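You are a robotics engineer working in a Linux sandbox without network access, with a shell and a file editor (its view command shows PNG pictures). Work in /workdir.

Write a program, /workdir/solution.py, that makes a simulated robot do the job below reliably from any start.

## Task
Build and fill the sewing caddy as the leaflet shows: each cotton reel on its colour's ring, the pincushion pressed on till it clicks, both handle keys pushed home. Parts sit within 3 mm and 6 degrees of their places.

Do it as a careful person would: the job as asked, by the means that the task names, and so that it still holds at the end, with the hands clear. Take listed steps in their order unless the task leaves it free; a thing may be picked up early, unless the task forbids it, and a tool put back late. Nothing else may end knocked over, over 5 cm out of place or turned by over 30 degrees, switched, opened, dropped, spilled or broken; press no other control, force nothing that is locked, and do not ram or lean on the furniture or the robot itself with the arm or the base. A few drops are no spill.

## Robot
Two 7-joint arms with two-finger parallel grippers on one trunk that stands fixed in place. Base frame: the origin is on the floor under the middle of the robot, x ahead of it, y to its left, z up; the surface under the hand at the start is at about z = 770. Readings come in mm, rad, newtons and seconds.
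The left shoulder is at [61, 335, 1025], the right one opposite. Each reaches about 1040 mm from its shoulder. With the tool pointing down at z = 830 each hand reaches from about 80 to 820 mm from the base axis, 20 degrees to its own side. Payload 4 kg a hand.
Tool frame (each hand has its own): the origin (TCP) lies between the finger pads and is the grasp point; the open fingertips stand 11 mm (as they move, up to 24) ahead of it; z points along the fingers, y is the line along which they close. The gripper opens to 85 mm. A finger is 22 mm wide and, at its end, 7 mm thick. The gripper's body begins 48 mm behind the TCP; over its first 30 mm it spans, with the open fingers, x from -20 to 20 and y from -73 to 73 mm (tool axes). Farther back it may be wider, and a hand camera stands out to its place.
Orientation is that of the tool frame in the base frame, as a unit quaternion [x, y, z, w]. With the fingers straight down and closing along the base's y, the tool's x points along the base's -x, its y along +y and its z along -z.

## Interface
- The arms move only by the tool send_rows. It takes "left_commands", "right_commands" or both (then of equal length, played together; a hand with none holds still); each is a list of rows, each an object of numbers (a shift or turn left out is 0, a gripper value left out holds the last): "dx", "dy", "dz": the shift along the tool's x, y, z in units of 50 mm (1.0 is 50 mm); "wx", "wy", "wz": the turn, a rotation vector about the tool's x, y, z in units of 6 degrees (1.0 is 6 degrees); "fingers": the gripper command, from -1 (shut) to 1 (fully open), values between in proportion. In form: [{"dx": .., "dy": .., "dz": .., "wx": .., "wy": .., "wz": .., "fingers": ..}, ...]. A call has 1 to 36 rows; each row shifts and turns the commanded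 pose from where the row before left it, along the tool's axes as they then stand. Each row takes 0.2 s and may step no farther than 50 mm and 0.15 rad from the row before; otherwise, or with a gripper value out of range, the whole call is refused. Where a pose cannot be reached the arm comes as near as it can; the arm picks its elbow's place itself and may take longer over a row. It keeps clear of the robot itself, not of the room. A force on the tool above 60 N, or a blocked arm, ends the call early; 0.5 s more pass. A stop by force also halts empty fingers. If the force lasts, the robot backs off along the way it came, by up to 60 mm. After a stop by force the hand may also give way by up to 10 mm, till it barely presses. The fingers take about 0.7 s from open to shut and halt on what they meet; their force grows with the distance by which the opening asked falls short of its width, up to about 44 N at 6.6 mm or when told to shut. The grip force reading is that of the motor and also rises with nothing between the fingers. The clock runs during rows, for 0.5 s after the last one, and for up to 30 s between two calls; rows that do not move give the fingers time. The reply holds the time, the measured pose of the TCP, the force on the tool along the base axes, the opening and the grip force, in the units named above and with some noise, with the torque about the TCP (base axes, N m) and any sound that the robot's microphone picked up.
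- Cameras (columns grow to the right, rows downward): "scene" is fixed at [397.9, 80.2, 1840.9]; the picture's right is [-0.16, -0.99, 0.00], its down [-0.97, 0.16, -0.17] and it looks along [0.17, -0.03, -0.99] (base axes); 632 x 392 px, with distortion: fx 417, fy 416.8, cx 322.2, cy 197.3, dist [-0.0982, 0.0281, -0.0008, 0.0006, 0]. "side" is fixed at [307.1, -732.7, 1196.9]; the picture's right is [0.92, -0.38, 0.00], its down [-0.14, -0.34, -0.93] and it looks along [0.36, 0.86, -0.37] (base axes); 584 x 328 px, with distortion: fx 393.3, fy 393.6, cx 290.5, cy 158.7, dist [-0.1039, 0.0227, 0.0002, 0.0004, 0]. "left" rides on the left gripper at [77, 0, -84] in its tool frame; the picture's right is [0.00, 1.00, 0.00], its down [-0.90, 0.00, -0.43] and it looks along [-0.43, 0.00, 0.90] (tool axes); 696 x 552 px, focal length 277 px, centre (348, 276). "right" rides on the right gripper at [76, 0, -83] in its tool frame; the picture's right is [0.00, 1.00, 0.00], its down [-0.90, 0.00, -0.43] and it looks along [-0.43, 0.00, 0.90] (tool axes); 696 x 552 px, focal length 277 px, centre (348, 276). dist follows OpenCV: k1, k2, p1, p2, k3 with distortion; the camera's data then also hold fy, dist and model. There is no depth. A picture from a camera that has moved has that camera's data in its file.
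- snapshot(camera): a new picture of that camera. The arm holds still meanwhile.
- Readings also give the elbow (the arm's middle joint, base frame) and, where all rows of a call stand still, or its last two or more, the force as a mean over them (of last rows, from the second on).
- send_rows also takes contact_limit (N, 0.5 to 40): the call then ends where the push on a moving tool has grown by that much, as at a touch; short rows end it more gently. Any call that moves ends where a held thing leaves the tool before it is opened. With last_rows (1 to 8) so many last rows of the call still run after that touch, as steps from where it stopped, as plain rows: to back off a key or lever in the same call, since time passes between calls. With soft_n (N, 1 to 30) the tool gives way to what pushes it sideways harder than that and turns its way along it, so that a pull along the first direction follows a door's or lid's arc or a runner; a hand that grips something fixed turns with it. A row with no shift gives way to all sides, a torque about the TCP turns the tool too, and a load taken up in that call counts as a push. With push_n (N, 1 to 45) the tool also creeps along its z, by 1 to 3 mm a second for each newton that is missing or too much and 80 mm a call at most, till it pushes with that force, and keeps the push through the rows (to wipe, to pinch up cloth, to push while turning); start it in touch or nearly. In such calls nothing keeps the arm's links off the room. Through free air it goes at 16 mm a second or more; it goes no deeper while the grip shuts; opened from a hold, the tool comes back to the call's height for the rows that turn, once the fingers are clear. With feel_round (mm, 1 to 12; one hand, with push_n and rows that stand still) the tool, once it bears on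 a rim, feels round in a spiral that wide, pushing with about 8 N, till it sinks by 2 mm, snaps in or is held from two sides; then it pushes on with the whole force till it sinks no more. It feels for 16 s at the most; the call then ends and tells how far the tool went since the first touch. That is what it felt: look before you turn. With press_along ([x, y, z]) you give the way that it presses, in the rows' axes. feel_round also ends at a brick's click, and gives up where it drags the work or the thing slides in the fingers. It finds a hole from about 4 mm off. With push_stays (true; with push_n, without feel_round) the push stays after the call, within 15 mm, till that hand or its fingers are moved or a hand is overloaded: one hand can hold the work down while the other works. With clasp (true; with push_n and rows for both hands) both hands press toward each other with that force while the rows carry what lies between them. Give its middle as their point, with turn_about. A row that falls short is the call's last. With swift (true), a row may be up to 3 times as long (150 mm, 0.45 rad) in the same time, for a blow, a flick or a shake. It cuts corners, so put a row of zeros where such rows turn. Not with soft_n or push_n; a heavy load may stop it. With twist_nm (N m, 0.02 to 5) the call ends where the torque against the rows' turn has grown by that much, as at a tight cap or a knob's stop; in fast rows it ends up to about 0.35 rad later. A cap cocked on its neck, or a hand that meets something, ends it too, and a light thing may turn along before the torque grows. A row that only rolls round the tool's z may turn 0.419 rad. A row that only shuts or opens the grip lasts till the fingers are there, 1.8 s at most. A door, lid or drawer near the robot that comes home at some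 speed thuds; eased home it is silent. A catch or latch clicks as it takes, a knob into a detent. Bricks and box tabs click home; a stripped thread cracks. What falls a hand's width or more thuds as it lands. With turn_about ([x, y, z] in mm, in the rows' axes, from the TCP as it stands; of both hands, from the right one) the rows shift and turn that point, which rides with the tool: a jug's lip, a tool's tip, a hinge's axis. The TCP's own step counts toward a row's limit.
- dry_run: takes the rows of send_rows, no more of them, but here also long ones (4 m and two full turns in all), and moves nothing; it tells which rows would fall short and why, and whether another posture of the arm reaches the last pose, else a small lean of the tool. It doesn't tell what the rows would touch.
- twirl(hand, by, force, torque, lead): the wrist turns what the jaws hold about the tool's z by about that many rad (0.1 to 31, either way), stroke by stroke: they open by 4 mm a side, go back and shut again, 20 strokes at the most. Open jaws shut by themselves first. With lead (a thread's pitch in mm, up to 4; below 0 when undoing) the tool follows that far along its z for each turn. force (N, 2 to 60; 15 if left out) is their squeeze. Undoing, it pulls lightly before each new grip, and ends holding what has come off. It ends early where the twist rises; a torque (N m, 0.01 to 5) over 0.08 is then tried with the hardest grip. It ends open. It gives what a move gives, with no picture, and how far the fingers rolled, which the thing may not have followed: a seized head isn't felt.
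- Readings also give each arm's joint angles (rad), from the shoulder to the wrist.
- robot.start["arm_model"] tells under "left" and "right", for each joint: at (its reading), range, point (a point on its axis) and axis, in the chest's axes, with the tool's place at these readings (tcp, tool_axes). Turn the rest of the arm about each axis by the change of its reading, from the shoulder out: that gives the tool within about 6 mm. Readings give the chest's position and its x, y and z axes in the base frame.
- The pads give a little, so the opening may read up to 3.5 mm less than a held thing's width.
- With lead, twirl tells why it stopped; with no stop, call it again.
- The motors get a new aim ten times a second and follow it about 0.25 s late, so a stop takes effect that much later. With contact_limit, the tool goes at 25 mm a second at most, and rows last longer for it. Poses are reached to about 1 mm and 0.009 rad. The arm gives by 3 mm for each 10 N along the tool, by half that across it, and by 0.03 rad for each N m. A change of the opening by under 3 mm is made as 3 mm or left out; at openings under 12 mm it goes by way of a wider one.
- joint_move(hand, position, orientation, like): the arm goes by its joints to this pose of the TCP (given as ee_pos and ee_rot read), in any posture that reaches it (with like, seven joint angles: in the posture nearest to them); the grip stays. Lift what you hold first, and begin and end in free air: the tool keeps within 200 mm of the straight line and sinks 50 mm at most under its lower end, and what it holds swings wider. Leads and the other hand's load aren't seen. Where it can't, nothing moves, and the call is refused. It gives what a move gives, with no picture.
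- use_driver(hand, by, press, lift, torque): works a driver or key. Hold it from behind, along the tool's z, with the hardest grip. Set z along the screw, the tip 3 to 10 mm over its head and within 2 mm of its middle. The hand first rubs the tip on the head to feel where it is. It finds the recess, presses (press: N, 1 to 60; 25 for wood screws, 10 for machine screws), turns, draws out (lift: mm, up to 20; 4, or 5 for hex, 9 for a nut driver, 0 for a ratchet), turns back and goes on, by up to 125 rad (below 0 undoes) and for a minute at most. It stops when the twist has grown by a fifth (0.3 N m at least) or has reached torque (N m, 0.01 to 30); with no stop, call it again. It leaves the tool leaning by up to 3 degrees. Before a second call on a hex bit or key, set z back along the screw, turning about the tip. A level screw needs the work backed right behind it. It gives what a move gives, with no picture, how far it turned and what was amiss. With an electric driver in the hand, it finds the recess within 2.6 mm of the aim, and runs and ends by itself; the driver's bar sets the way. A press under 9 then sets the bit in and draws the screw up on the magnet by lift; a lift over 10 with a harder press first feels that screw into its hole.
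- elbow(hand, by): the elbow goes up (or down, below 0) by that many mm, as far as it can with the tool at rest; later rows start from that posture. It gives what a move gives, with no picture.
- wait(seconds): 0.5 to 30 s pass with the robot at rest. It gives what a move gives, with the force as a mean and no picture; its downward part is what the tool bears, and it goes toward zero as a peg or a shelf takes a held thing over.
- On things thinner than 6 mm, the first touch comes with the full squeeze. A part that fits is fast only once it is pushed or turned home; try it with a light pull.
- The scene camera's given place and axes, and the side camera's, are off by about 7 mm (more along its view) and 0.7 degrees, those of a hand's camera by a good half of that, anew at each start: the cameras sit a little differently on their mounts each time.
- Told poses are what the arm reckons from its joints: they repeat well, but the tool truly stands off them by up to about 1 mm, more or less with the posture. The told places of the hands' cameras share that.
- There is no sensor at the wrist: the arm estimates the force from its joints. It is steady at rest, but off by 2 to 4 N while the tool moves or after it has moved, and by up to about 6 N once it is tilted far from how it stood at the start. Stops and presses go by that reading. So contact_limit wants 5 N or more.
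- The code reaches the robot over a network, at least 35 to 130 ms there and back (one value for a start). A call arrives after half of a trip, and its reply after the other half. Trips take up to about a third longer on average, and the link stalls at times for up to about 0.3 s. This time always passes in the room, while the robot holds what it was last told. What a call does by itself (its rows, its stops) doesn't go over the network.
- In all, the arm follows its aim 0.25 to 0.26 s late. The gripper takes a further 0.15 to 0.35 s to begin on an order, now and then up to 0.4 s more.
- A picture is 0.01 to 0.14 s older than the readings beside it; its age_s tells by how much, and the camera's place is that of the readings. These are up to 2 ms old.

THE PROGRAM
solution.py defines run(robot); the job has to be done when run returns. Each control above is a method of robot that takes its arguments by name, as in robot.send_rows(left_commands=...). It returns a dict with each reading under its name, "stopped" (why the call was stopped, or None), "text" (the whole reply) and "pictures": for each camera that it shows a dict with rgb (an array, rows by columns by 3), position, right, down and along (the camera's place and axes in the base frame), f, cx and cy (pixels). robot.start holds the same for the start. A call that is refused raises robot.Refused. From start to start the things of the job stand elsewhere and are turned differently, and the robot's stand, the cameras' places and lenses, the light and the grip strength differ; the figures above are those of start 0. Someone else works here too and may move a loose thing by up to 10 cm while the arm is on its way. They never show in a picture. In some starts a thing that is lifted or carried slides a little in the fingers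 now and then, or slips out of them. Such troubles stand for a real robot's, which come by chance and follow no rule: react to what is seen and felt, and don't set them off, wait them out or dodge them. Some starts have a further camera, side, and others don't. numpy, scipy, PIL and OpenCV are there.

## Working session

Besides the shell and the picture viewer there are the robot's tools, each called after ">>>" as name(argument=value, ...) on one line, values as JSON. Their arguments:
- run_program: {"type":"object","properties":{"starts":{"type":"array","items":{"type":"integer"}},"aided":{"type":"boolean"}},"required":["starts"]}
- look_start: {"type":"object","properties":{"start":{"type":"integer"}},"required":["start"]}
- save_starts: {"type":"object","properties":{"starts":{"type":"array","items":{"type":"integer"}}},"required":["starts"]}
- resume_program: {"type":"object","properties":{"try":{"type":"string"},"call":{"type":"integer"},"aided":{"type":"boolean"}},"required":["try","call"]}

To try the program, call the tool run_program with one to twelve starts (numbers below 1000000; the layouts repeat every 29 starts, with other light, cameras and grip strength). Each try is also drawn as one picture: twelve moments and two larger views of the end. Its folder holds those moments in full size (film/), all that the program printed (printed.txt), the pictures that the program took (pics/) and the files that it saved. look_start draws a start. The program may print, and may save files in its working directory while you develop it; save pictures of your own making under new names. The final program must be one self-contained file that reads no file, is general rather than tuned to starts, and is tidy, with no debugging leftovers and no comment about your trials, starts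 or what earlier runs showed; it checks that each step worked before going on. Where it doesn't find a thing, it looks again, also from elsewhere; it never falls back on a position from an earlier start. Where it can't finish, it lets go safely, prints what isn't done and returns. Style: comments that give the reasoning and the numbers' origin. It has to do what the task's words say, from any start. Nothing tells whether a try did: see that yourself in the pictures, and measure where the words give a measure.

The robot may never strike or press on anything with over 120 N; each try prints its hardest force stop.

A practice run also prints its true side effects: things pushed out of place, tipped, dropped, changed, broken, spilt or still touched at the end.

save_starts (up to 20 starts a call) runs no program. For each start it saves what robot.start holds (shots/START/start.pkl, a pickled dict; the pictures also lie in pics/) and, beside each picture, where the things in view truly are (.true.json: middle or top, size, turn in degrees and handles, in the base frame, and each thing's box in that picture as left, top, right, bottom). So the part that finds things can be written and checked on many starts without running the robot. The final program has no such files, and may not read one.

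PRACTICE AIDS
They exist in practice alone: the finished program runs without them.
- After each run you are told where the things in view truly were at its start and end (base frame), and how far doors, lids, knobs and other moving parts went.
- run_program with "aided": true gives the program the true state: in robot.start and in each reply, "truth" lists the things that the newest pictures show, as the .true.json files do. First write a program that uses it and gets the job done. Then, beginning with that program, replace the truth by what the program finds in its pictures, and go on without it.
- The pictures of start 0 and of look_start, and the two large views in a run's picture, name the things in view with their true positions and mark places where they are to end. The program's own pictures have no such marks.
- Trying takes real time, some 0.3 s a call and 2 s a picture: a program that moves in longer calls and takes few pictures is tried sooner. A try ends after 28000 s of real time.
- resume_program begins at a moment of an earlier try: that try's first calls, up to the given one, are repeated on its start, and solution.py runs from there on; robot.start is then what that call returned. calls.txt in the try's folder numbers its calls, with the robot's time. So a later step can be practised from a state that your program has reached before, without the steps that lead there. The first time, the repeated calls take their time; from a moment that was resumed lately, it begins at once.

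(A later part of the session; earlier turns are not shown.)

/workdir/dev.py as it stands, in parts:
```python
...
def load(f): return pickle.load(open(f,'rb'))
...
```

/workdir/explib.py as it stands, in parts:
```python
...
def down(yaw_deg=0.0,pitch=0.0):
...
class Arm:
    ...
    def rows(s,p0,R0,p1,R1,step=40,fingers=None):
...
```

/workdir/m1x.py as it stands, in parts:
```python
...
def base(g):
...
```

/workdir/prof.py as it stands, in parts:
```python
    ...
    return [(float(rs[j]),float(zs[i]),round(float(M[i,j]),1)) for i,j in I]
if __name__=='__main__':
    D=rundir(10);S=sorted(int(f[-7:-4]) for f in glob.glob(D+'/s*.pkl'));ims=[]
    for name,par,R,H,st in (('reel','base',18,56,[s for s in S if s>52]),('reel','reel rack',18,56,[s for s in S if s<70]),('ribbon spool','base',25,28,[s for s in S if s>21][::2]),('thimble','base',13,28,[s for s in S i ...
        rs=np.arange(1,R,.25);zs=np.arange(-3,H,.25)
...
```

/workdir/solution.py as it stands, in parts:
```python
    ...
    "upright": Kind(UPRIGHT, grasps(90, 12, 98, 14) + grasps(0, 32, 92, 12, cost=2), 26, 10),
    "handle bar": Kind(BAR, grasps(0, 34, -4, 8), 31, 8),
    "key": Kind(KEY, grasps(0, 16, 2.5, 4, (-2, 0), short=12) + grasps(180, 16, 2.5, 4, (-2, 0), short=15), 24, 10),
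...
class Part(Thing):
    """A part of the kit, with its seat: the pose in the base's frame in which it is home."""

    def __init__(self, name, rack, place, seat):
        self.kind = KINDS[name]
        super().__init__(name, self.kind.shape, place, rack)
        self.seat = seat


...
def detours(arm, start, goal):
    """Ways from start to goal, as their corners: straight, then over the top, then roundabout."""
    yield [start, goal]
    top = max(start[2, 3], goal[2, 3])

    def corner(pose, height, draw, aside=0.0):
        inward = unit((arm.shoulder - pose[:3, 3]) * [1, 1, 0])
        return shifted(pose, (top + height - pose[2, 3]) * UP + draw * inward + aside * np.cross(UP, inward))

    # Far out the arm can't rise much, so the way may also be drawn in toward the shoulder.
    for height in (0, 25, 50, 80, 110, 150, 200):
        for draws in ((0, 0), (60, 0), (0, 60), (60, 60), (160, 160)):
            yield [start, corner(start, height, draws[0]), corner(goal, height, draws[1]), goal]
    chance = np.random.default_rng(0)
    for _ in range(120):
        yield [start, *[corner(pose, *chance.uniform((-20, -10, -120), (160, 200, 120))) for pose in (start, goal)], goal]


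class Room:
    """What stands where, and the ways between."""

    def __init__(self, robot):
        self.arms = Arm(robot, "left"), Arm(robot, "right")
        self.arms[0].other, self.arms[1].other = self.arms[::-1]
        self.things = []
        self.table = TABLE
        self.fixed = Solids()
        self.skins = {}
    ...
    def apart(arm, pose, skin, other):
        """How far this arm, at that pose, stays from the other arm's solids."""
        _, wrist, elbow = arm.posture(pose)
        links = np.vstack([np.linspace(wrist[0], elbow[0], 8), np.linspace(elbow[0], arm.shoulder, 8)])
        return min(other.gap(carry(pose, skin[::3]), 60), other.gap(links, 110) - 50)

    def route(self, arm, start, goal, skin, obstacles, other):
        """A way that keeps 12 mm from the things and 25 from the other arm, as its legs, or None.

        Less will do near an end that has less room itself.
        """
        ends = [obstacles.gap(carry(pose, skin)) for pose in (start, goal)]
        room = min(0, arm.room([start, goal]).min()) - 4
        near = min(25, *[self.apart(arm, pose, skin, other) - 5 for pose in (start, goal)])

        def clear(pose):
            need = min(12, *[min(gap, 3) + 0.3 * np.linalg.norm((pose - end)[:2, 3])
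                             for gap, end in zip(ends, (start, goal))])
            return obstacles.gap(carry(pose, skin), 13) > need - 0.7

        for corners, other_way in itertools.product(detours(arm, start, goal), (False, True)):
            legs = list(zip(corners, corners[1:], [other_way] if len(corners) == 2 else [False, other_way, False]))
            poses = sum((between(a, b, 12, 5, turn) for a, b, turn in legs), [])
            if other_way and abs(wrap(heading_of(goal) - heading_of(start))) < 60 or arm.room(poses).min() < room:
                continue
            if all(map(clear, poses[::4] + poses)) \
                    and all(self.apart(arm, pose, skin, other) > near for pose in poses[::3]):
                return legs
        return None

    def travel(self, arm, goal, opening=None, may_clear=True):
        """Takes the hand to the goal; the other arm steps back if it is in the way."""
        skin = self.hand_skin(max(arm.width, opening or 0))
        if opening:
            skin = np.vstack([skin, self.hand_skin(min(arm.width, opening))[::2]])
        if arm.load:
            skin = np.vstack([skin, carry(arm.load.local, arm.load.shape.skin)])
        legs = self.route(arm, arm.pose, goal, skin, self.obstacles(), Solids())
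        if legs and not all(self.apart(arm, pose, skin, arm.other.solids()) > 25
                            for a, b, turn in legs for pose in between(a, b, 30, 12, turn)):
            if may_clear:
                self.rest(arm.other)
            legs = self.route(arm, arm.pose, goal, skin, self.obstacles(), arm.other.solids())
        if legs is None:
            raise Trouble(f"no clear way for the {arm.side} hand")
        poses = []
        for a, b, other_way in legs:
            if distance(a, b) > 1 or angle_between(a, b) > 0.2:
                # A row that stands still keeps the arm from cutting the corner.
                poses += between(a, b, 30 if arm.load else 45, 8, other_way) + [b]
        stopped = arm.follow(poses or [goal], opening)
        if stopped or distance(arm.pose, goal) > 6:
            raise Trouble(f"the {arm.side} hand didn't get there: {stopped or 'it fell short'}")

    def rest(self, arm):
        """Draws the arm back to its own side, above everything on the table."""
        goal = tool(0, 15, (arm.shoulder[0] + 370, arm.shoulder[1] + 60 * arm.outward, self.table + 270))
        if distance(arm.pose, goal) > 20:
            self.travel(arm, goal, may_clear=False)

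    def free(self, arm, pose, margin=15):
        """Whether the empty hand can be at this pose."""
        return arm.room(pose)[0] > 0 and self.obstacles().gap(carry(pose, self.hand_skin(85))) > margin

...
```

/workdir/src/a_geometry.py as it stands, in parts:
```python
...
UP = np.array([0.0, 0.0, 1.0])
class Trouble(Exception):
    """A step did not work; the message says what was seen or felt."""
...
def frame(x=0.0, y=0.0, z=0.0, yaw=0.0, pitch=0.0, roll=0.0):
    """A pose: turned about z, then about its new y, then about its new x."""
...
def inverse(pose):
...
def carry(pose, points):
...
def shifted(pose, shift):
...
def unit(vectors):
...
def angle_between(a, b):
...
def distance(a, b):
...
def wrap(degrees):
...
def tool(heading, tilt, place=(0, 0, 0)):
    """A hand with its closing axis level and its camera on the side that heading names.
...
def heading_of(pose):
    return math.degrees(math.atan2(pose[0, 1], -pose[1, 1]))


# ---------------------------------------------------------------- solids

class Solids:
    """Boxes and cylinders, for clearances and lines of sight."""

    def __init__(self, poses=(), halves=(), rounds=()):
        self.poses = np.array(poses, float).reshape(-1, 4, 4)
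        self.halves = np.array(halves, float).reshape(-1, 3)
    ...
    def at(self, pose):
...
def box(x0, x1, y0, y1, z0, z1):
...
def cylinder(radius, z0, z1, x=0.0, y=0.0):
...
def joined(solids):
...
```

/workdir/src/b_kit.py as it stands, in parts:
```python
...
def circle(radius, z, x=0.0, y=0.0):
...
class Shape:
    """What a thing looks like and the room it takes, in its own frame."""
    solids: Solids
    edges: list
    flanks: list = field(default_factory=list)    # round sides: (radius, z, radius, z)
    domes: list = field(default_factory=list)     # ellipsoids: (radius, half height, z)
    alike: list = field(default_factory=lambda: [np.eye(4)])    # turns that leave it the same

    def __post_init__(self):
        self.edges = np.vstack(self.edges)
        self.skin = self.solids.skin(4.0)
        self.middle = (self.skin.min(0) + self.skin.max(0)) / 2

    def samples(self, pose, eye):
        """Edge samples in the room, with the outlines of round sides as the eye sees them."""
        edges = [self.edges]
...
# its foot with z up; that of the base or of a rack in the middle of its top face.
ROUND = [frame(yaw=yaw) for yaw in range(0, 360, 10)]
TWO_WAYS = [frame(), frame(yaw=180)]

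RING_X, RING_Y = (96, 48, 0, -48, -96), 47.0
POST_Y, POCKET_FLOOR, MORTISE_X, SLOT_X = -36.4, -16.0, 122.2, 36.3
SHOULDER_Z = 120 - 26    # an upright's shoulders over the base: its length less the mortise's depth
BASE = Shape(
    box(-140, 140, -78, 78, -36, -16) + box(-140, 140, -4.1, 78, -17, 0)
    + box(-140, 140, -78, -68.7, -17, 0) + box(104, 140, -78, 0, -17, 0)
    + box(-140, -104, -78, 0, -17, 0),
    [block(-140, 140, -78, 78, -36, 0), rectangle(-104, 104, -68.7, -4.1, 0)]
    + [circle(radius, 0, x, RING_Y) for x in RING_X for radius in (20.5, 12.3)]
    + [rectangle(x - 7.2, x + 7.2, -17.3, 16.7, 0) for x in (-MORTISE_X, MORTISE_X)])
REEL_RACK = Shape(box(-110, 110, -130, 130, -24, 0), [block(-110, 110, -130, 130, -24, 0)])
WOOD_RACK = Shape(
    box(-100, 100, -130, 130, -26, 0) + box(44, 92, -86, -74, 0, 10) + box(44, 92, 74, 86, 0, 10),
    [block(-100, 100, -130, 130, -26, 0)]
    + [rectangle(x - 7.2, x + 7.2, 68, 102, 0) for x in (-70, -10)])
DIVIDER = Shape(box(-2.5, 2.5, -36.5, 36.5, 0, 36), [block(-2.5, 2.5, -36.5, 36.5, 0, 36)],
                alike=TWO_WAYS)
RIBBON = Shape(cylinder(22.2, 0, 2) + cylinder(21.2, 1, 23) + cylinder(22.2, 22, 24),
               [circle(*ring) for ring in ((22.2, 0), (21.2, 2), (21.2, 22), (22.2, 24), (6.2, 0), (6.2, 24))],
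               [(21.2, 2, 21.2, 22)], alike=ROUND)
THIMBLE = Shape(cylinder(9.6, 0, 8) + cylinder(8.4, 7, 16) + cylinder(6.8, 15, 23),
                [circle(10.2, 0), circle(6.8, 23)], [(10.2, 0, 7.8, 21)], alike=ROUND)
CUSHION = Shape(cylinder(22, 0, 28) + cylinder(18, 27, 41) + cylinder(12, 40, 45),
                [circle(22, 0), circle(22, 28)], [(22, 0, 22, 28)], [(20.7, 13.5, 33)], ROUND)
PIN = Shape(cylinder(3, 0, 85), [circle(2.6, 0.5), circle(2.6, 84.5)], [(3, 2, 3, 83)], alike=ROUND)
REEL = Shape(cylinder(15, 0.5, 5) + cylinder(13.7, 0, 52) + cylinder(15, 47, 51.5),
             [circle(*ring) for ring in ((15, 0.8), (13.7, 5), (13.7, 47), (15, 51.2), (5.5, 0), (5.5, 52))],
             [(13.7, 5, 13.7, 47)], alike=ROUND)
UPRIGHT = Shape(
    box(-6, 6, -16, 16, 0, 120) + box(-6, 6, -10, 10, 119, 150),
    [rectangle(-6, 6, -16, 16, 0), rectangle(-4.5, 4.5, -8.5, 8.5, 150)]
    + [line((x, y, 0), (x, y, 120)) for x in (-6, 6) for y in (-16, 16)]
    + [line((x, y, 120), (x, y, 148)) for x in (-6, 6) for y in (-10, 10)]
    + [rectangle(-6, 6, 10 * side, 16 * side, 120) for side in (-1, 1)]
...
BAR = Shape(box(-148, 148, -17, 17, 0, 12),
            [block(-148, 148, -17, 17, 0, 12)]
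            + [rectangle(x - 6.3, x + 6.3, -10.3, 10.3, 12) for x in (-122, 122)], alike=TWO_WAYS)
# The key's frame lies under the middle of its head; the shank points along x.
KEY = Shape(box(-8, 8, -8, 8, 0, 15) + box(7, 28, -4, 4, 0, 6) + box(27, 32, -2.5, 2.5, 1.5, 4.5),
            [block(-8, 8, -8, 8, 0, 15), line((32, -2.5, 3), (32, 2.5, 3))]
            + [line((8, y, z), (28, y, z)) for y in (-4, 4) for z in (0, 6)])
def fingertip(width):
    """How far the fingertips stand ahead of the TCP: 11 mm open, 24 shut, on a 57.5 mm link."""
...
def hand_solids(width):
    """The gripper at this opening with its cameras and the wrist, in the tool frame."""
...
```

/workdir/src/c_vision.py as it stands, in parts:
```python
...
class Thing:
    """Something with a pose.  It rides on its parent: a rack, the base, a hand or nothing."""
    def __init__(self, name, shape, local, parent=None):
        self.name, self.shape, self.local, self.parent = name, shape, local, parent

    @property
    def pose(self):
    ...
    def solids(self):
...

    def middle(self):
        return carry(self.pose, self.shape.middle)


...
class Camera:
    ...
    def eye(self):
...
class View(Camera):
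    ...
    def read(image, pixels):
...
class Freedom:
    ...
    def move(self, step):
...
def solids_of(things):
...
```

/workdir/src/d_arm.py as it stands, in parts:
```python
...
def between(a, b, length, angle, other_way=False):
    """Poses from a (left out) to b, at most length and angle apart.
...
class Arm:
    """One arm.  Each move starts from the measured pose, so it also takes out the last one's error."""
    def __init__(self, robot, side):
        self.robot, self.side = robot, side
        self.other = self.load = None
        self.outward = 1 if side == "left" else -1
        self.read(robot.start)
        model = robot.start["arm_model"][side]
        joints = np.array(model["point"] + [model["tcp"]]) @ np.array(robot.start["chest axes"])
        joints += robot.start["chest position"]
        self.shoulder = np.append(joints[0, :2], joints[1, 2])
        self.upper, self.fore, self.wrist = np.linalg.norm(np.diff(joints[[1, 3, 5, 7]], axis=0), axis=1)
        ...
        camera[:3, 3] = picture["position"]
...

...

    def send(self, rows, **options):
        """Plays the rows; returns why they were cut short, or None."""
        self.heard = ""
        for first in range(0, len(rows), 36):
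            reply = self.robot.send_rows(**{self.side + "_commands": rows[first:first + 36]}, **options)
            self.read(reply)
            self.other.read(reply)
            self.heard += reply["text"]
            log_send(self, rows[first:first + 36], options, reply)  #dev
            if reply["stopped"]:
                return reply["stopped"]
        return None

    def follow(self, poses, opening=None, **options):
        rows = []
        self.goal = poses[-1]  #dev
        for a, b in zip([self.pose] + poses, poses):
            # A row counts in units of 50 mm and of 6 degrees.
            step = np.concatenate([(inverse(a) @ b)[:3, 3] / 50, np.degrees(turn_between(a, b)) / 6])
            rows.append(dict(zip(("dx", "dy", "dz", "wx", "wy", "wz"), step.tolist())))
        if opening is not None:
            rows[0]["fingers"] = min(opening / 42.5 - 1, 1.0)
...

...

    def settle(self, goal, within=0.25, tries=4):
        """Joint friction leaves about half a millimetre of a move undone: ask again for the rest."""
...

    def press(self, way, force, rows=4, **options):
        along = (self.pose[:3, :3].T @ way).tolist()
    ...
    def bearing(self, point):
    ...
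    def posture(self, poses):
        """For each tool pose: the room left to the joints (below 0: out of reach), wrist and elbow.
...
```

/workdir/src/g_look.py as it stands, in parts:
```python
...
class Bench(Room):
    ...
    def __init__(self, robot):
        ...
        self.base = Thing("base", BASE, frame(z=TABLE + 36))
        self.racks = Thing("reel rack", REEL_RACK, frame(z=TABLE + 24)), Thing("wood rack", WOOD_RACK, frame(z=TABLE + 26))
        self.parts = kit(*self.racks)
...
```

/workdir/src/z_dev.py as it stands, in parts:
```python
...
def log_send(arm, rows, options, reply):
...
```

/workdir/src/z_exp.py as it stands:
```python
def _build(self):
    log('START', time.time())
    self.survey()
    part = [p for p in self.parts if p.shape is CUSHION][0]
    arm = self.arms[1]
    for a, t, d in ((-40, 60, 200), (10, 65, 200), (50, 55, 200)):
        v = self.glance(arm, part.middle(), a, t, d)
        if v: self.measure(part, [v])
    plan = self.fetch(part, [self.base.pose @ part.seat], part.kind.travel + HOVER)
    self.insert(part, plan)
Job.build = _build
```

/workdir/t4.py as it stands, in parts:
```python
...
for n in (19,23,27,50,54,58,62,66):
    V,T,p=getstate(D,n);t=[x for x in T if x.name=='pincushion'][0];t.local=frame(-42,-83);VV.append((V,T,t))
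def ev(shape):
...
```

View /workdir/tmp/o.png

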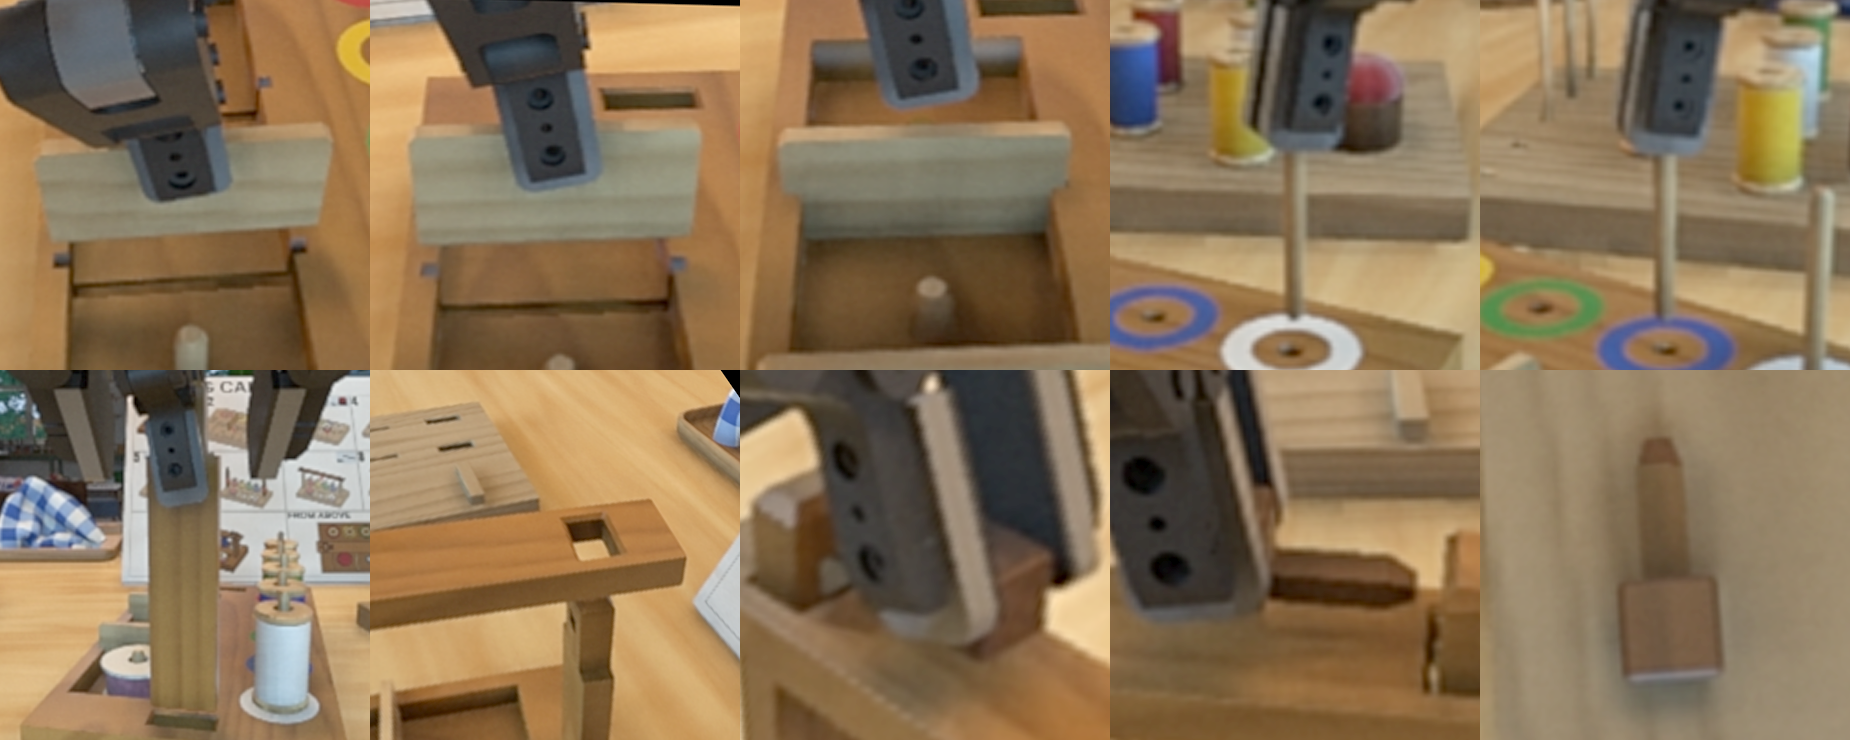

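```bash
cd /workdir; rm src/z_exp.py; cp -r src tmp/src_v1; python - <<'E'
s=open('src/a_geometry.py').read()
s=s.replace('''    return math.degrees(math.atan2(pose[0, 1], -pose[1, 1]))
''','''    return math.degrees(math.atan2(pose[0, 1], -pose[1, 1]))


def tilt_of(pose):
    return math.degrees(math.atan2(pose[2, 0], -pose[2, 2]))


def levelled(pose):
    return frame(*pose[:3, 3], yaw=math.degrees(math.atan2(pose[1, 0], pose[0, 0])))
''')
open('src/a_geometry.py','w').write(s)
s=open('src/b_kit.py').read()
s=s.replace('''    alike: list = field(default_factory=lambda: [np.eye(4)])    # turns that leave it the same
''','')
s=s.replace(', alike=ROUND)',')').replace('], ROUND)','])').replace(', alike=TWO_WAYS)',')').replace(''',
                alike=TWO_WAYS)''',')').replace(''',
    alike=TWO_WAYS)''',')')
s=s.replace('''ROUND = [frame(yaw=yaw) for yaw in range(0, 360, 10)]
TWO_WAYS = [frame(), frame(yaw=180)]

''','')
s=s.replace('''    + box(-140, -104, -78, 0, -17, 0),
''','''    + box(-140, -104, -78, 0, -17, 0)
    + joined(cylinder(4.2, -17, top, x, POST_Y) for x, top in ((71, 14), (0, -1), (-71, -8.5))),
''')
s=s.replace('''CUSHION = Shape(cylinder(22, 0, 28) + cylinder(18, 27, 41) + cylinder(12, 40, 45),
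                [circle(22, 0), circle(22, 28)], [(22, 0, 22, 28)], [(20.7, 13.5, 33)])''','''CUSHION = Shape(cylinder(21.4, 0, 28) + cylinder(17, 27, 40) + cylinder(10, 39, 45),
                [circle(21.4, 0)], [(21.4, 0, 21.4, 28)], [(20.7, 13.5, 33)])''')
open('src/b_kit.py','w').write(s)

s=open('src/d_arm.py').read()
s=s.replace('''        self.other = self.load = None
''','''        self.other = self.load = None
        self.hold = 0.0    # the opening at which the fingers took the load
        self.clicked = False
''')
old=s[s.index("    def send(self"):s.index("    def follow(self")]
new='''    def send(self, rows, **options):
        """Plays the rows; returns why they were cut short, or None."""
        for first in range(0, len(rows), 36):
            reply = self.robot.send_rows(**{self.side + "_commands": rows[first:first + 36]}, **options)
            self.read(reply)
            self.other.read(reply)
            self.clicked |= "heard: snap" in reply["text"]
            log_send(self, rows[first:first + 36], options, reply)  #dev
            for arm in (self, self.other):
                # Told to shut, the fingers close as soon as nothing is between them.
                if arm.load and arm.width < arm.hold - 3.5:
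                    part, arm.load = arm.load, None
                    part.lose()
                    raise Trouble(f"the {part.name} slipped out of the {arm.side} hand")
            if "left the tool" in (reply["stopped"] or "") and self.load:
                self.send([{}] * 3)
            if reply["stopped"]:
                return reply["stopped"]
        return None

'''
s=s.replace(old,new)
old=s[s.index("    def settle(self"):s.index("    def press(self")]
new='''    def settle(self, goal, within=0.5):
        """Joint friction leaves up to a millimetre of a move undone: ask again for the rest."""
        for _ in range(3):
            stopped = self.move(goal, contact_limit=8)
            if stopped or (np.linalg.norm((self.pose - goal)[:2, 3]) < within
                           and angle_between(self.pose, goal) < 0.5):
                break
        return stopped

    def grip(self, opening):
        self.send([{"fingers": min(opening / 42.5 - 1, 1.0)}])

'''
s=s.replace(old,new)
open('src/d_arm.py','w').write(s)
E
cat > src/e_steps.py <<'E'
# ---------------------------------------------------------------- the leaflet's steps

@dataclass(eq=False)
class Grasp:
    pose: np.ndarray    # of the tool, in the frame of what it holds
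    width: float
    cost: float = 0.0


def grasps(headings, width, low, depth, at=(0, 0), cost=0.0, tilts=range(-40, 51, 5)):
    """Grasps with the fingertips' lowest corner at height low.

    The pads lie over the point at with the spot that is depth behind their tips.
    """
    found = []
    for heading, tilt in itertools.product(headings, tilts):
        # A pad is 22 mm wide, so a tilt lowers one of its corners.
        height = low + depth * math.cos(math.radians(tilt)) + 11 * abs(math.sin(math.radians(tilt)))
        found.append(Grasp(tool(heading, tilt, (*at, height)) @ frame(z=depth - fingertip(width)), width, cost))
    return found


class Rest:
    """A way for a part to stand or lie on a flat top, and the grasps that it then offers."""

    def __init__(self, pose, period, offered, steady=True):
        self.pose = pose        # of the part, in a frame on that top
        self.period = period    # turned about the vertical by this much, it is the same again
        self.steady = steady    # whether it can be set down so
        self.alike = [inverse(pose) @ frame(yaw=yaw) @ pose for yaw in range(0, 360, period)]
        self.grasps = [Grasp(inverse(pose) @ grasp.pose, grasp.width, grasp.cost) for grasp in offered]


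ROUND = 10    # the period of round things: fine enough to choose a heading for the hand


def standing(period, offered, steady=True):
    return Rest(frame(), period, offered, steady)


def fallen(shape, turn, period, width, low, along=0.0, depth=3.0):
    """The part turned over, with its middle above the origin and grasps across its y there.

    A hand that leans one way as it takes the part and the other way as it lets go turns it
    through a right angle, so these grasps take in steep tilts.
    """
    pose = turn @ frame(*-shape.middle)
    pose[2, 3] -= carry(pose, shape.skin)[:, 2].min()
    return Rest(pose, period, grasps((0, 180), width, low, depth, (along, 0), tilts=range(-50, 61, 5)))


@dataclass(eq=False)
class Kind:
    shape: Shape
    travel: float    # from where the part meets its hole or post to where it is home
    shorts: tuple    # how far before that it may be let go, if the fingers have no room
    rests: list      # as in the caddy first, then the fewer quarter turns from that the earlier


TOPPLED, UPSIDE_DOWN = frame(pitch=90), frame(pitch=180)
KINDS = {
    "divider": Kind(DIVIDER, 19, (0, 5, 10), [
        standing(180, grasps([90], 5, 21.5, 7) + grasps([90], 5, 21.5, 7, (0, -18), cost=3)
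                 + grasps([0], 73, 21.5, 6, cost=8), steady=False),
        fallen(DIVIDER, TOPPLED, 180, 73, 0.8, 9)]),
    "ribbon spool": Kind(RIBBON, 30, (8, 12, 18), [
        standing(ROUND, grasps([0], 44.4, 10, 4)),
        fallen(RIBBON, TOPPLED, 180, 44.4, 12, 6)]),
    "thimble": Kind(THIMBLE, 15, (0, 4, 8), [
        standing(ROUND, grasps([0], 19, 4, 8)),
        fallen(THIMBLE, frame(pitch=96), 360, 19, 1.5, 0),
        fallen(THIMBLE, UPSIDE_DOWN, ROUND, 20, 10)]),
    "pincushion": Kind(CUSHION, 7.5, (0, 3), [
        standing(ROUND, grasps([0], 43, 18, 3)),
        fallen(CUSHION, TOPPLED, 360, 43, 11, 2),
        fallen(CUSHION, UPSIDE_DOWN, ROUND, 43, 20)]),
    "pin": Kind(PIN, 23.5, (0, 6, 12), [
        standing(ROUND, grasps([0], 6, 54, 14), steady=False),
        fallen(PIN, TOPPLED, 180, 6, 0.5, 26)]),
    "reel": Kind(REEL, 61.5, (0, 15, 30), [
        standing(ROUND, grasps([0], 30, 30, 9) + grasps([0], 30, 37, 6, cost=3)),
        fallen(REEL, TOPPLED, 180, 30, 5, 20)]),
    "upright": Kind(UPRIGHT, 26, (0, 10), [
        standing(180, grasps([90], 12, 98, 14) + grasps([0], 32, 92, 12, cost=2)),
        fallen(UPRIGHT, TOPPLED, 360, 32, 1.2, 25),
        fallen(UPRIGHT, TOPPLED @ frame(yaw=90), 360, 12, 6, 25, depth=6)]),
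    "handle bar": Kind(BAR, 31, (0,), [
        standing(180, grasps([0], 34, -4, 8) + grasps([0], 34, 1, 6, cost=2))]),
    "key": Kind(KEY, 24, (12, 15, 18), [
        standing(360, grasps([0, 180], 16, 2.5, 4, (-2, 0))),
        fallen(KEY, frame(pitch=-90), 360, 16, 1.2),
        fallen(KEY, frame(roll=90), 360, 15, 1.2, -12),
        fallen(KEY, frame(roll=-90), 360, 15, 1.2, -12),
        fallen(KEY, frame(roll=180), 360, 16, 1.2, -12)]),
}


class Part(Thing):
    """A part of the kit, with its seat: the pose in the base's frame in which it is home."""

    def __init__(self, name, rack, place, seat):
        self.kind = KINDS[name]
        super().__init__(name, self.kind.shape, place, rack)
        self.seat, self.rest = seat, self.kind.rests[0]
        self.done = False

    def lose(self):
        """Its whereabouts are unknown from now on; its pose is where it was last."""
        self.put(self.pose, None)
        self.known = self.done = False

    def short_of(self, goal, short):
        """The pose so far before the goal: a key goes home along its shank, all else straight down."""
        return shifted(goal, -short * goal[:3, 0] if self.shape is KEY else short * UP)


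def kit(reel_rack, wood_rack):
    """The leaflet's steps in their order, with each part where its rack has a place for it."""
    return [
        [Part("divider", wood_rack, frame(x, -5, -12), frame(side * SLOT_X, POST_Y, -19))
         for x, side in ((-10, 1), (-70, -1))],
        *[[Part(name, reel_rack, frame(x, -95), frame(post, POST_Y, POCKET_FLOOR))]
          for name, x, post in (("ribbon spool", 72, 71), ("thimble", 0, 0), ("pincushion", -72, -71))],
        [Part("pin", reel_rack, frame(42 * k, 100, -19), frame(x, RING_Y, -23.5))
         for k, x in zip(range(-2, 3), RING_X)],
        [Part("reel", reel_rack, frame(*place), frame(x, RING_Y))
         for place, x in zip(((0, -25), (-36, 35), (72, -25), (-72, -25), (36, 35)), RING_X)],
        [Part("upright", wood_rack, frame(x, 85, -20), frame(side * MORTISE_X, 0, -26))
         for x, side in ((-10, 1), (-70, -1))],
        [Part("handle bar", wood_rack, frame(68, 0, 10, 90), frame(z=SHOULDER_Z))],
        # A key is home when its head meets the tenon: half a tenon and half a head before its middle.
        [Part("key", wood_rack, frame(x, -104, 0, 90), frame(yaw=yaw) @ frame(MORTISE_X - 14, 0, SHOULDER_Z + 12))
         for x, yaw in ((-10, 0), (-70, 180))]]


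E
python - <<'E'
s=open('/workdir/src/c_vision.py').read()
s=s.replace('''        self.name, self.shape, self.local, self.parent = name, shape, local, parent
''','''        self.name, self.shape, self.local, self.parent = name, shape, local, parent
        self.known = False
''')
s=s.replace('''    def middle(self):
        return carry(self.pose, self.shape.middle)
''','''    def skin(self):
        return carry(self.pose, self.shape.skin)

    def middle(self):
        return carry(self.pose, self.shape.middle)
''')
open('/workdir/src/c_vision.py','w').write(s)
E
cat > src/f_room.py <<'E'
# ---------------------------------------------------------------- moving among the things

TABLE = 770.0    # the table's height as the task gives it; the pictures refine it
HOVER = 14.0     # how far over its hole or post a part is lined up


@dataclass
class Target:
    """The poses, all equally good, to which a part may be brought."""
    rest: Rest
    goals: list
    hovers: list     # for each goal, where the last straight stretch begins
    shorts: tuple
    seated: bool
    landings: dict = field(default_factory=dict)


@dataclass
class Landing:
    cost: float
    goal: np.ndarray
    hover: np.ndarray
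    short: float


@dataclass
class Plan:
    cost: float
    arm: Arm
    grasp: Grasp
    pick: np.ndarray    # the part's pose as the grasp takes it
    target: Target


def awkwardness(tool_pose):
    """Some tilt lets the hand's camera look straight down; much of it shortens the pads' contact."""
    tilt = tilt_of(tool_pose)
    return ((tilt - 12) / 20) ** 2 if -56 < tilt < 81 else math.inf


def detours(arm, start, goal):
    """Ways from start to goal, as their corners: straight, then over the top, then roundabout."""
    yield [start, goal]
    top = max(start[2, 3], goal[2, 3])

    def corner(pose, height, draw, aside=0.0):
        inward = unit((arm.shoulder - pose[:3, 3]) * [1, 1, 0])
        return shifted(pose, (top + height - pose[2, 3]) * UP + draw * inward + aside * np.cross(UP, inward))

    # Far out the arm can't rise much, so the way may also be drawn in toward the shoulder.
    for height in (0, 25, 50, 80, 110, 150, 200):
        for draws in ((0, 0), (60, 0), (0, 60), (60, 60), (160, 160)):
            yield [start, corner(start, height, draws[0]), corner(goal, height, draws[1]), goal]
    chance = np.random.default_rng(0)
    for _ in range(120):
        yield [start, *[corner(pose, *chance.uniform((-20, -10, -120), (160, 200, 120))) for pose in (start, goal)], goal]


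class Room:
    """What stands where, and the ways between."""

    def __init__(self, robot):
        self.arms = Arm(robot, "left"), Arm(robot, "right")
        self.arms[0].other, self.arms[1].other = self.arms[::-1]
        self.base = Thing("base", BASE, frame(z=TABLE + 36))
        self.racks = Thing("reel rack", REEL_RACK, frame(z=TABLE + 24)), Thing("wood rack", WOOD_RACK, frame(z=TABLE + 26))
        self.steps = kit(*self.racks)
        self.parts = sum(self.steps, [])
        self.table = TABLE
        self.fixed = Solids()
        self.skins = {}

    @property
    def things(self):
        return [thing for thing in (self.base, *self.racks, *self.parts) if thing.known]

    def obstacles(self, *without):
        return self.fixed + solids_of(t for t in self.things if t not in without and t.parent not in self.arms)

    def hand_skin(self, opening):
        opening = min(round(opening), 85)
        if opening not in self.skins:
            self.skins[opening] = hand_solids(opening).skin(5.0)
        return self.skins[opening]

    @staticmethod
    def apart(arm, pose, skin, other):
        """How far this arm, at that pose, stays from the other arm's solids."""
        _, wrist, elbow = arm.posture(pose)
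        links = np.vstack([np.linspace(wrist[0], elbow[0], 8), np.linspace(elbow[0], arm.shoulder, 8)])
        return min(other.gap(carry(pose, skin[::3]), 60), other.gap(links, 110) - 50)

    def route(self, arm, start, goal, skin, obstacles, other):
        """A way that keeps 12 mm from the things and 25 from the other arm, as its legs, or None.

        Less will do near an end that has less room itself.
        """
        ends = [obstacles.gap(carry(pose, skin)) for pose in (start, goal)]
        room = min(0, arm.room([start, goal]).min()) - 4
        near = min(25, *[self.apart(arm, pose, skin, other) - 5 for pose in (start, goal)])

        def clear(pose):
            need = min(12, *[min(gap, 3) + 0.3 * np.linalg.norm((pose - end)[:2, 3])
                             for gap, end in zip(ends, (start, goal))])
            return obstacles.gap(carry(pose, skin), 13) > need - 0.7

        for corners, other_way in itertools.product(detours(arm, start, goal), (False, True)):
            legs = list(zip(corners, corners[1:], [other_way] if len(corners) == 2 else [False, other_way, False]))
            poses = sum((between(a, b, 12, 5, turn) for a, b, turn in legs), [])
            if other_way and abs(wrap(heading_of(goal) - heading_of(start))) < 60 or arm.room(poses).min() < room:
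                continue
            if all(map(clear, poses[::4] + poses)) \
                    and all(self.apart(arm, pose, skin, other) > near for pose in poses[::3]):
                return legs
        return None

    def travel(self, arm, goal, opening=None, may_clear=True):
        """Takes the hand to the goal; the other arm steps back if it is in the way."""
        skin = self.hand_skin(max(arm.width, opening or 0))
        if opening is not None:
            skin = np.vstack([skin, self.hand_skin(min(arm.width, opening))[::2]])
        if arm.load:
            skin = np.vstack([skin, carry(arm.load.local, arm.load.shape.skin)])
        legs = self.route(arm, arm.pose, goal, skin, self.obstacles(), Solids())
        if legs and not all(self.apart(arm, pose, skin, arm.other.solids()) > 25
                            for a, b, turn in legs for pose in between(a, b, 30, 12, turn)):
            if may_clear:
                self.withdraw(arm.other)
            legs = self.route(arm, arm.pose, goal, skin, self.obstacles(), arm.other.solids())
        if legs is None:
            raise Trouble(f"there is no clear way for the {arm.side} hand")
        poses = []
        for a, b, other_way in legs:
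            if distance(a, b) > 1 or angle_between(a, b) > 0.2:
                # A row that stands still keeps the arm from cutting the corner.
                poses += between(a, b, 30 if arm.load else 45, 8, other_way) + [b]
        stopped = arm.follow(poses or [goal], opening)
        if stopped or distance(arm.pose, goal) > 8 or angle_between(arm.pose, goal) > 3:
            raise Trouble(f"the {arm.side} hand didn't get there: {stopped or 'it fell short'}")

    def withdraw(self, arm):
        """Draws the arm back to its own side, above everything on the table."""
        goal = tool(0, 15, (arm.shoulder[0] + 370, arm.shoulder[1] + 60 * arm.outward, self.table + 270))
        if distance(arm.pose, goal) > 20:
            self.travel(arm, goal, may_clear=False)

    def free(self, arm, pose, margin=15):
        """Whether the empty hand can be at this pose."""
        return arm.room(pose)[0] > 0 and self.obstacles().gap(carry(pose, self.hand_skin(85))) > margin

    def stance(self, arm, tools, raised, opening, obstacles):
        """The best of the tool poses for this arm, as (cost, index), or None.

        The arm has to reach the raised pose that goes with it too, and to get away upward.
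        """
        tools = np.array(tools)
        room = np.minimum(arm.room(tools), arm.room(raised))
        # The arm is most at ease well within its reach, its hand heading away from its shoulder.
        askew = np.array([wrap(heading_of(pose) - arm.bearing(pose[:3, 3])) for pose in tools])
        costs = np.maximum(45 - np.minimum(room, arm.room(frame(z=60) @ raised)), 0) / 9 + (askew / 70) ** 2
        best, skin = None, self.hand_skin(opening)
        for k in np.argsort(costs):
            if best and costs[k] >= best[0]:
                break
            if room[k] < 0:
                continue
            gap = obstacles.gap(carry(tools[k], skin), 4)
            if gap > 1.2:
                gap = min(gap, *[obstacles.gap(carry(shifted(tools[k], z * UP), skin), 4) for z in (15, 35)])
            if gap > 1.2 and not (best and best[0] < costs[k] + 4 - gap):
                best = costs[k] + 4 - gap, k
        return best

    def seating(self, part):
        """The part's seat as a target."""
        rest, travel = part.kind.rests[0], part.kind.travel
        goals = [self.base.pose @ part.seat @ turn for turn in rest.alike]
        back, up = (travel + 5, HOVER) if part.shape is KEY else (travel, HOVER)
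        return Target(rest, goals, [shifted(part.short_of(goal, back), up * UP) for goal in goals], part.kind.shorts, True)

    def clearing(self, part, rest):
        """The roomiest spots of bare table between the robot and the kit, as a target."""
        others = solids_of(thing for thing in self.things if thing is not part)
        # The table begins some 300 mm before the robot; both arms reach best in the middle.
        spots = [np.array([x, y, self.table]) for x in range(380, 620, 20) for y in range(-380, 381, 20)]
        spots.sort(key=lambda spot: 0.12 * math.hypot(spot[0] - 450, spot[1]) - others.gap(spot[None], 90))
        chosen = []
        for spot in spots:
            if len(chosen) < 3 and all(np.linalg.norm(spot - other) > 140 for other in chosen):
                chosen.append(spot)
        turns = range(0, 360, 30 if rest.period > ROUND else ROUND)
        goals = [frame(*spot, yaw=yaw) @ rest.pose for spot in chosen for yaw in turns]
        goals = [goal for goal in goals if others.gap(carry(goal, part.shape.skin)) > 12]
        return Target(rest, goals, [shifted(goal, 25 * UP) for goal in goals], (0, 3), False)

    def landing(self, arm, part, grasp, target):
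        """How this arm best brings the part to the target in this grasp, or None."""
        if (arm, grasp) not in target.landings:
            target.landings[arm, grasp] = None
            for short in target.shorts if target.goals and awkwardness(target.goals[0] @ grasp.pose) < math.inf else ():
                ends = [part.short_of(goal, short) if target.seated else shifted(goal, short * UP) for goal in target.goals]
                best = self.stance(arm, np.array(ends) @ grasp.pose, np.array(target.hovers) @ grasp.pose,
                                   grasp.width + 6, self.obstacles(part))
                if best:
                    cost, k = best
                    target.landings[arm, grasp] = Landing(cost + (short - target.shorts[0]) / 2, target.goals[k], target.hovers[k], short)
                    break
        return target.landings[arm, grasp]

    def plan(self, part, pose, rest, target, routed=True):
        """The easiest way for one hand to take the part from this pose to the target, or None."""
        def least(grasp):
            return grasp.cost + awkwardness(pose @ grasp.pose) + awkwardness(target.goals[0] @ grasp.pose)

        obstacles, best = self.obstacles(part), None
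        # Fingertips may come right down to what the part lies on: they feel their way there.
        beside = solids_of(thing for thing in self.things if thing is not part and thing.parent not in self.arms)
        picks = np.array([pose @ turn for turn in rest.alike])
        for grasp, arm in itertools.product(sorted(rest.grasps, key=least) if target.goals else (), self.arms):
            if least(grasp) >= (best.cost if best else math.inf):
                break
            put = self.landing(arm, part, grasp, target)
            tools = frame(z=1.5) @ picks @ grasp.pose
            pick = put and self.stance(arm, tools, frame(z=35) @ tools, grasp.width + 10, obstacles)
            if not pick or (best and best.cost <= least(grasp) + pick[0] + put.cost):
                continue
            skin = np.vstack([self.hand_skin(grasp.width), carry(inverse(grasp.pose), part.shape.skin)])
            if not routed or self.route(arm, frame(z=35) @ tools[pick[1]], put.hover @ grasp.pose, skin, obstacles, Solids()):
                best = Plan(least(grasp) + pick[0] + put.cost, arm, grasp, picks[pick[1]], target)
                if not routed:
                    break
        return best

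    def plan_relay(self, part):
        """A way to a clear spot where the part lies better for the rest of its way, or None."""
        seat, rests = self.seating(part), part.kind.rests
        targets = [self.clearing(part, rest) for rest in rests[:rests.index(part.rest) + 1] if rest.steady]
        for target in targets:
            onward = [k for k, goal in enumerate(target.goals) if self.plan(part, goal, target.rest, seat, routed=False)]
            good = Target(target.rest, [target.goals[k] for k in onward], [target.hovers[k] for k in onward], target.shorts, False)
            plan = self.plan(part, part.pose, part.rest, good)
            if plan:
                return plan
        return next(filter(None, (self.plan(part, part.pose, part.rest, target) for target in targets)), None)


E
sed -i '/Fingertips may come right down/{n;d}' src/f_room.py
python - <<'E'
s=open('/workdir/src/f_room.py').read()
s=s.replace('''        # Fingertips may come right down to what the part lies on: they feel their way there.
''','')
s=s.replace('''            tools = frame(z=1.5) @ picks @ grasp.pose
''','''            # The fingertips may come right down to what the part lies on: they feel their way there.
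            tools = frame(z=1.5) @ picks @ grasp.pose
''')
open('/workdir/src/f_room.py','w').write(s)
E
cat > t2.py <<'E'
from dev import *
class Rb:
    def __init__(s,k): s.start=load(f'shots/{k}/start.pkl')
def truth(k):
    T=[]
    for c in ('scene','left','right','side'):
        try: T+=json.load(open(f'shots/{k}/pics/000_{c}.true.json'))['things']
        except FileNotFoundError: pass
    return T
def setup(k,cls=None):
    T=truth(k);f=lambda n:[t for t in T if t['name']==n]
    R=(cls or Room)(Rb(k));R.table=770
    b=f('sewing caddy base')[0];R.base.local=frame(*b['centre'][:2],806,b['yaw'])
    b=f('red cotton reel')[0];R.racks[0].local=frame(*b['centre'][:2],794,b['yaw'])@frame(-36,-35)
    b=f('caddy handle bar')[0];R.racks[1].local=frame(*b['centre'][:2],796,b['yaw']-90)@frame(-68,0)
    U=[]
    for t in f('caddy upright'):
        if not any(abs(t['centre'][0]-u['centre'][0])+abs(t['centre'][1]-u['centre'][1])<5 for u in U): U.append(t)
    for p,t in zip([p for p in R.parts if p.name=='upright'],U): p.put(frame(*t['centre'][:2],t['foot_top_z'][0],t['yaw']),None)
    for t in (R.base,*R.racks,*R.parts): t.known=True
    far=max(carry(R.base.pose,BASE.skin)[:,0].max()+10,815)
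    R.fixed=box(250,1500,-1000,1000,700,770)+box(0,60,-320,200,0,320).at(frame(far,0,770,pitch=24))
    return R
def chain(R,p):
    o=''
    for i in range(4):
        pl=R.plan(p,p.pose,p.rest,R.seating(p)) or R.plan_relay(p)
        if not pl: return o+'NONE'
        L=R.landing(pl.arm,p,pl.grasp,pl.target)
        o+=f"{pl.arm.side[0]}{tilt_of(pl.pick@pl.grasp.pose):.0f}"+(f",{tilt_of(L.goal@pl.grasp.pose):.0f}" if p.rest is not pl.target.rest else '')+f"/{pl.cost:.0f}"+(f's{L.short}' if L.short!=pl.target.shorts[0] else '')
        if pl.target.seated: return o
        o+='>';p.put(L.goal,None);p.rest=pl.target.rest
    return o+'LOOP'
if __name__=='__main__':
  for k in map(int,sys.argv[1:]):
    R=setup(k);o=[];t=time.time()
    for step in R.steps:
      for p in sorted(step,key=lambda p:-(R.base.pose@p.seat)[0,3]):
        o.append(p.name[:3]+':'+chain(R,p))
        p.put(R.base.pose@p.seat,R.base)
    print(k,' '.join(o),'%.0fs'%(time.time()-t),flush=True)
E
mv src/g_look.py src/h_job.py tmp/; export OMP_NUM_THREADS=1; (timeout 500 python t2.py 0 2 3 7 13 > tmp/a.txt 2>&1 &  timeout 500 python t2.py 14 17 22 26 > tmp/b.txt 2>&1; wait); cat tmp/a.txt tmp/b.txt
```

```text
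0 div:l10/1 div:l10/1 rib:r10/1 thi:l15/0 pin:l10/1 pin:r10/0 pin:r10/0 pin:r10/0 pin:r10/0 pin:r10/0 ree:r10/0 ree:r10/0 ree:r10/0 ree:r10/0 ree:r10/0 upr:l25/7 upr:l10/1 han:l10/0 key:l10/1 key:l-20/17 2s
2 div:l30/19 div:l20/5 rib:r15/1 thi:r10/0 pin:r15/1 pin:r30/2 pin:r25/1 pin:r20/0 pin:r15/0 pin:r15/0 ree:r30/3 ree:r25/1 ree:r20/1 ree:r20/0 ree:r15/0 upr:l30/5 upr:l30/3 han:l15/0 key:l20/6 key:l10/1>r10/6 5s
3 div:l10/6 div:l10/2 rib:r10/1 thi:r10/0 pin:l10/1 pin:r20/0 pin:r20/0 pin:r15/0 pin:r10/0 pin:r10/0 ree:r25/1 ree:r20/0 ree:r15/0 ree:r15/0 ree:r10/0 upr:l30/4 upr:l10/1 han:l10/0 key:l15/8 key:l10/1>r10/5 4s
7 div:l15/9 div:l10/1 rib:r25/2 thi:l15/0 pin:l15/1 pin:r25/1 pin:r20/0 pin:r15/0 pin:r15/0 pin:r10/0 ree:r25/1 ree:l15/0 ree:r20/1 ree:r15/0 ree:r10/0 upr:l20/0>l30/10 upr:l10/1 han:l10/0 key:l20/4 key:l10/1>r-25/18 5s
13 div:l10/0 div:l15/0 rib:r20/2 thi:r10/0 pin:r10/1 pin:r15/0 pin:r10/0 pin:r10/0 pin:r10/0 pin:r10/0 ree:r15/0 ree:r10/0 ree:r10/0 ree:r10/0 ree:r10/0 upr:l10/0 upr:l20/0 han:r40/5 key:l5/8 key:l10/9 2s
14 div:l20/7 div:l20/1 rib:r10/1 thi:r10/0 pin:r20/2 pin:r25/1 pin:r15/0 pin:r10/0 pin:r10/0 pin:r10/0 ree:r25/1 ree:r20/1 ree:r10/0 ree:r10/0 ree:r10/0 upr:l15/0>r20/12 upr:l20/2 han:r30/5 key:l10/1>r25/6 key:l-15/12 4s
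17 div:l10/2 div:l20/2 rib:r10/1 thi:r5/0 pin:l20/1 pin:r10/0 pin:r10/0 pin:r10/0 pin:r10/0 pin:r10/0 ree:r15/0 ree:r10/0 ree:r10/0 ree:r10/0 ree:r10/0 upr:l20/3 upr:l15/2 han:l10/0 key:l10/1 key:l10/1>r10/4 3s
22 div:l20/11 div:l10/4 rib:r10/1 thi:r15/0 pin:l25/2 pin:r20/0 pin:r15/0 pin:r10/0 pin:r10/0 pin:r15/0 ree:r20/0 ree:r15/0 ree:r10/0 ree:r10/0 ree:r10/0 upr:l25/1>l35/7 upr:l15/2 han:l20/0 key:r40/11 key:l10/1>r15/4 5s
26 div:l25/3 div:l10/1 rib:l15/1 thi:l10/0 pin:l10/1 pin:r25/1 pin:r20/0 pin:r15/0 pin:r10/0 pin:r10/0 ree:l30/2 ree:l10/0 ree:r15/0 ree:r10/0 ree:r10/0 upr:l35/12 upr:l15/1 han:l10/0 key:l10/1 key:l10/1>r15/7 3s
```

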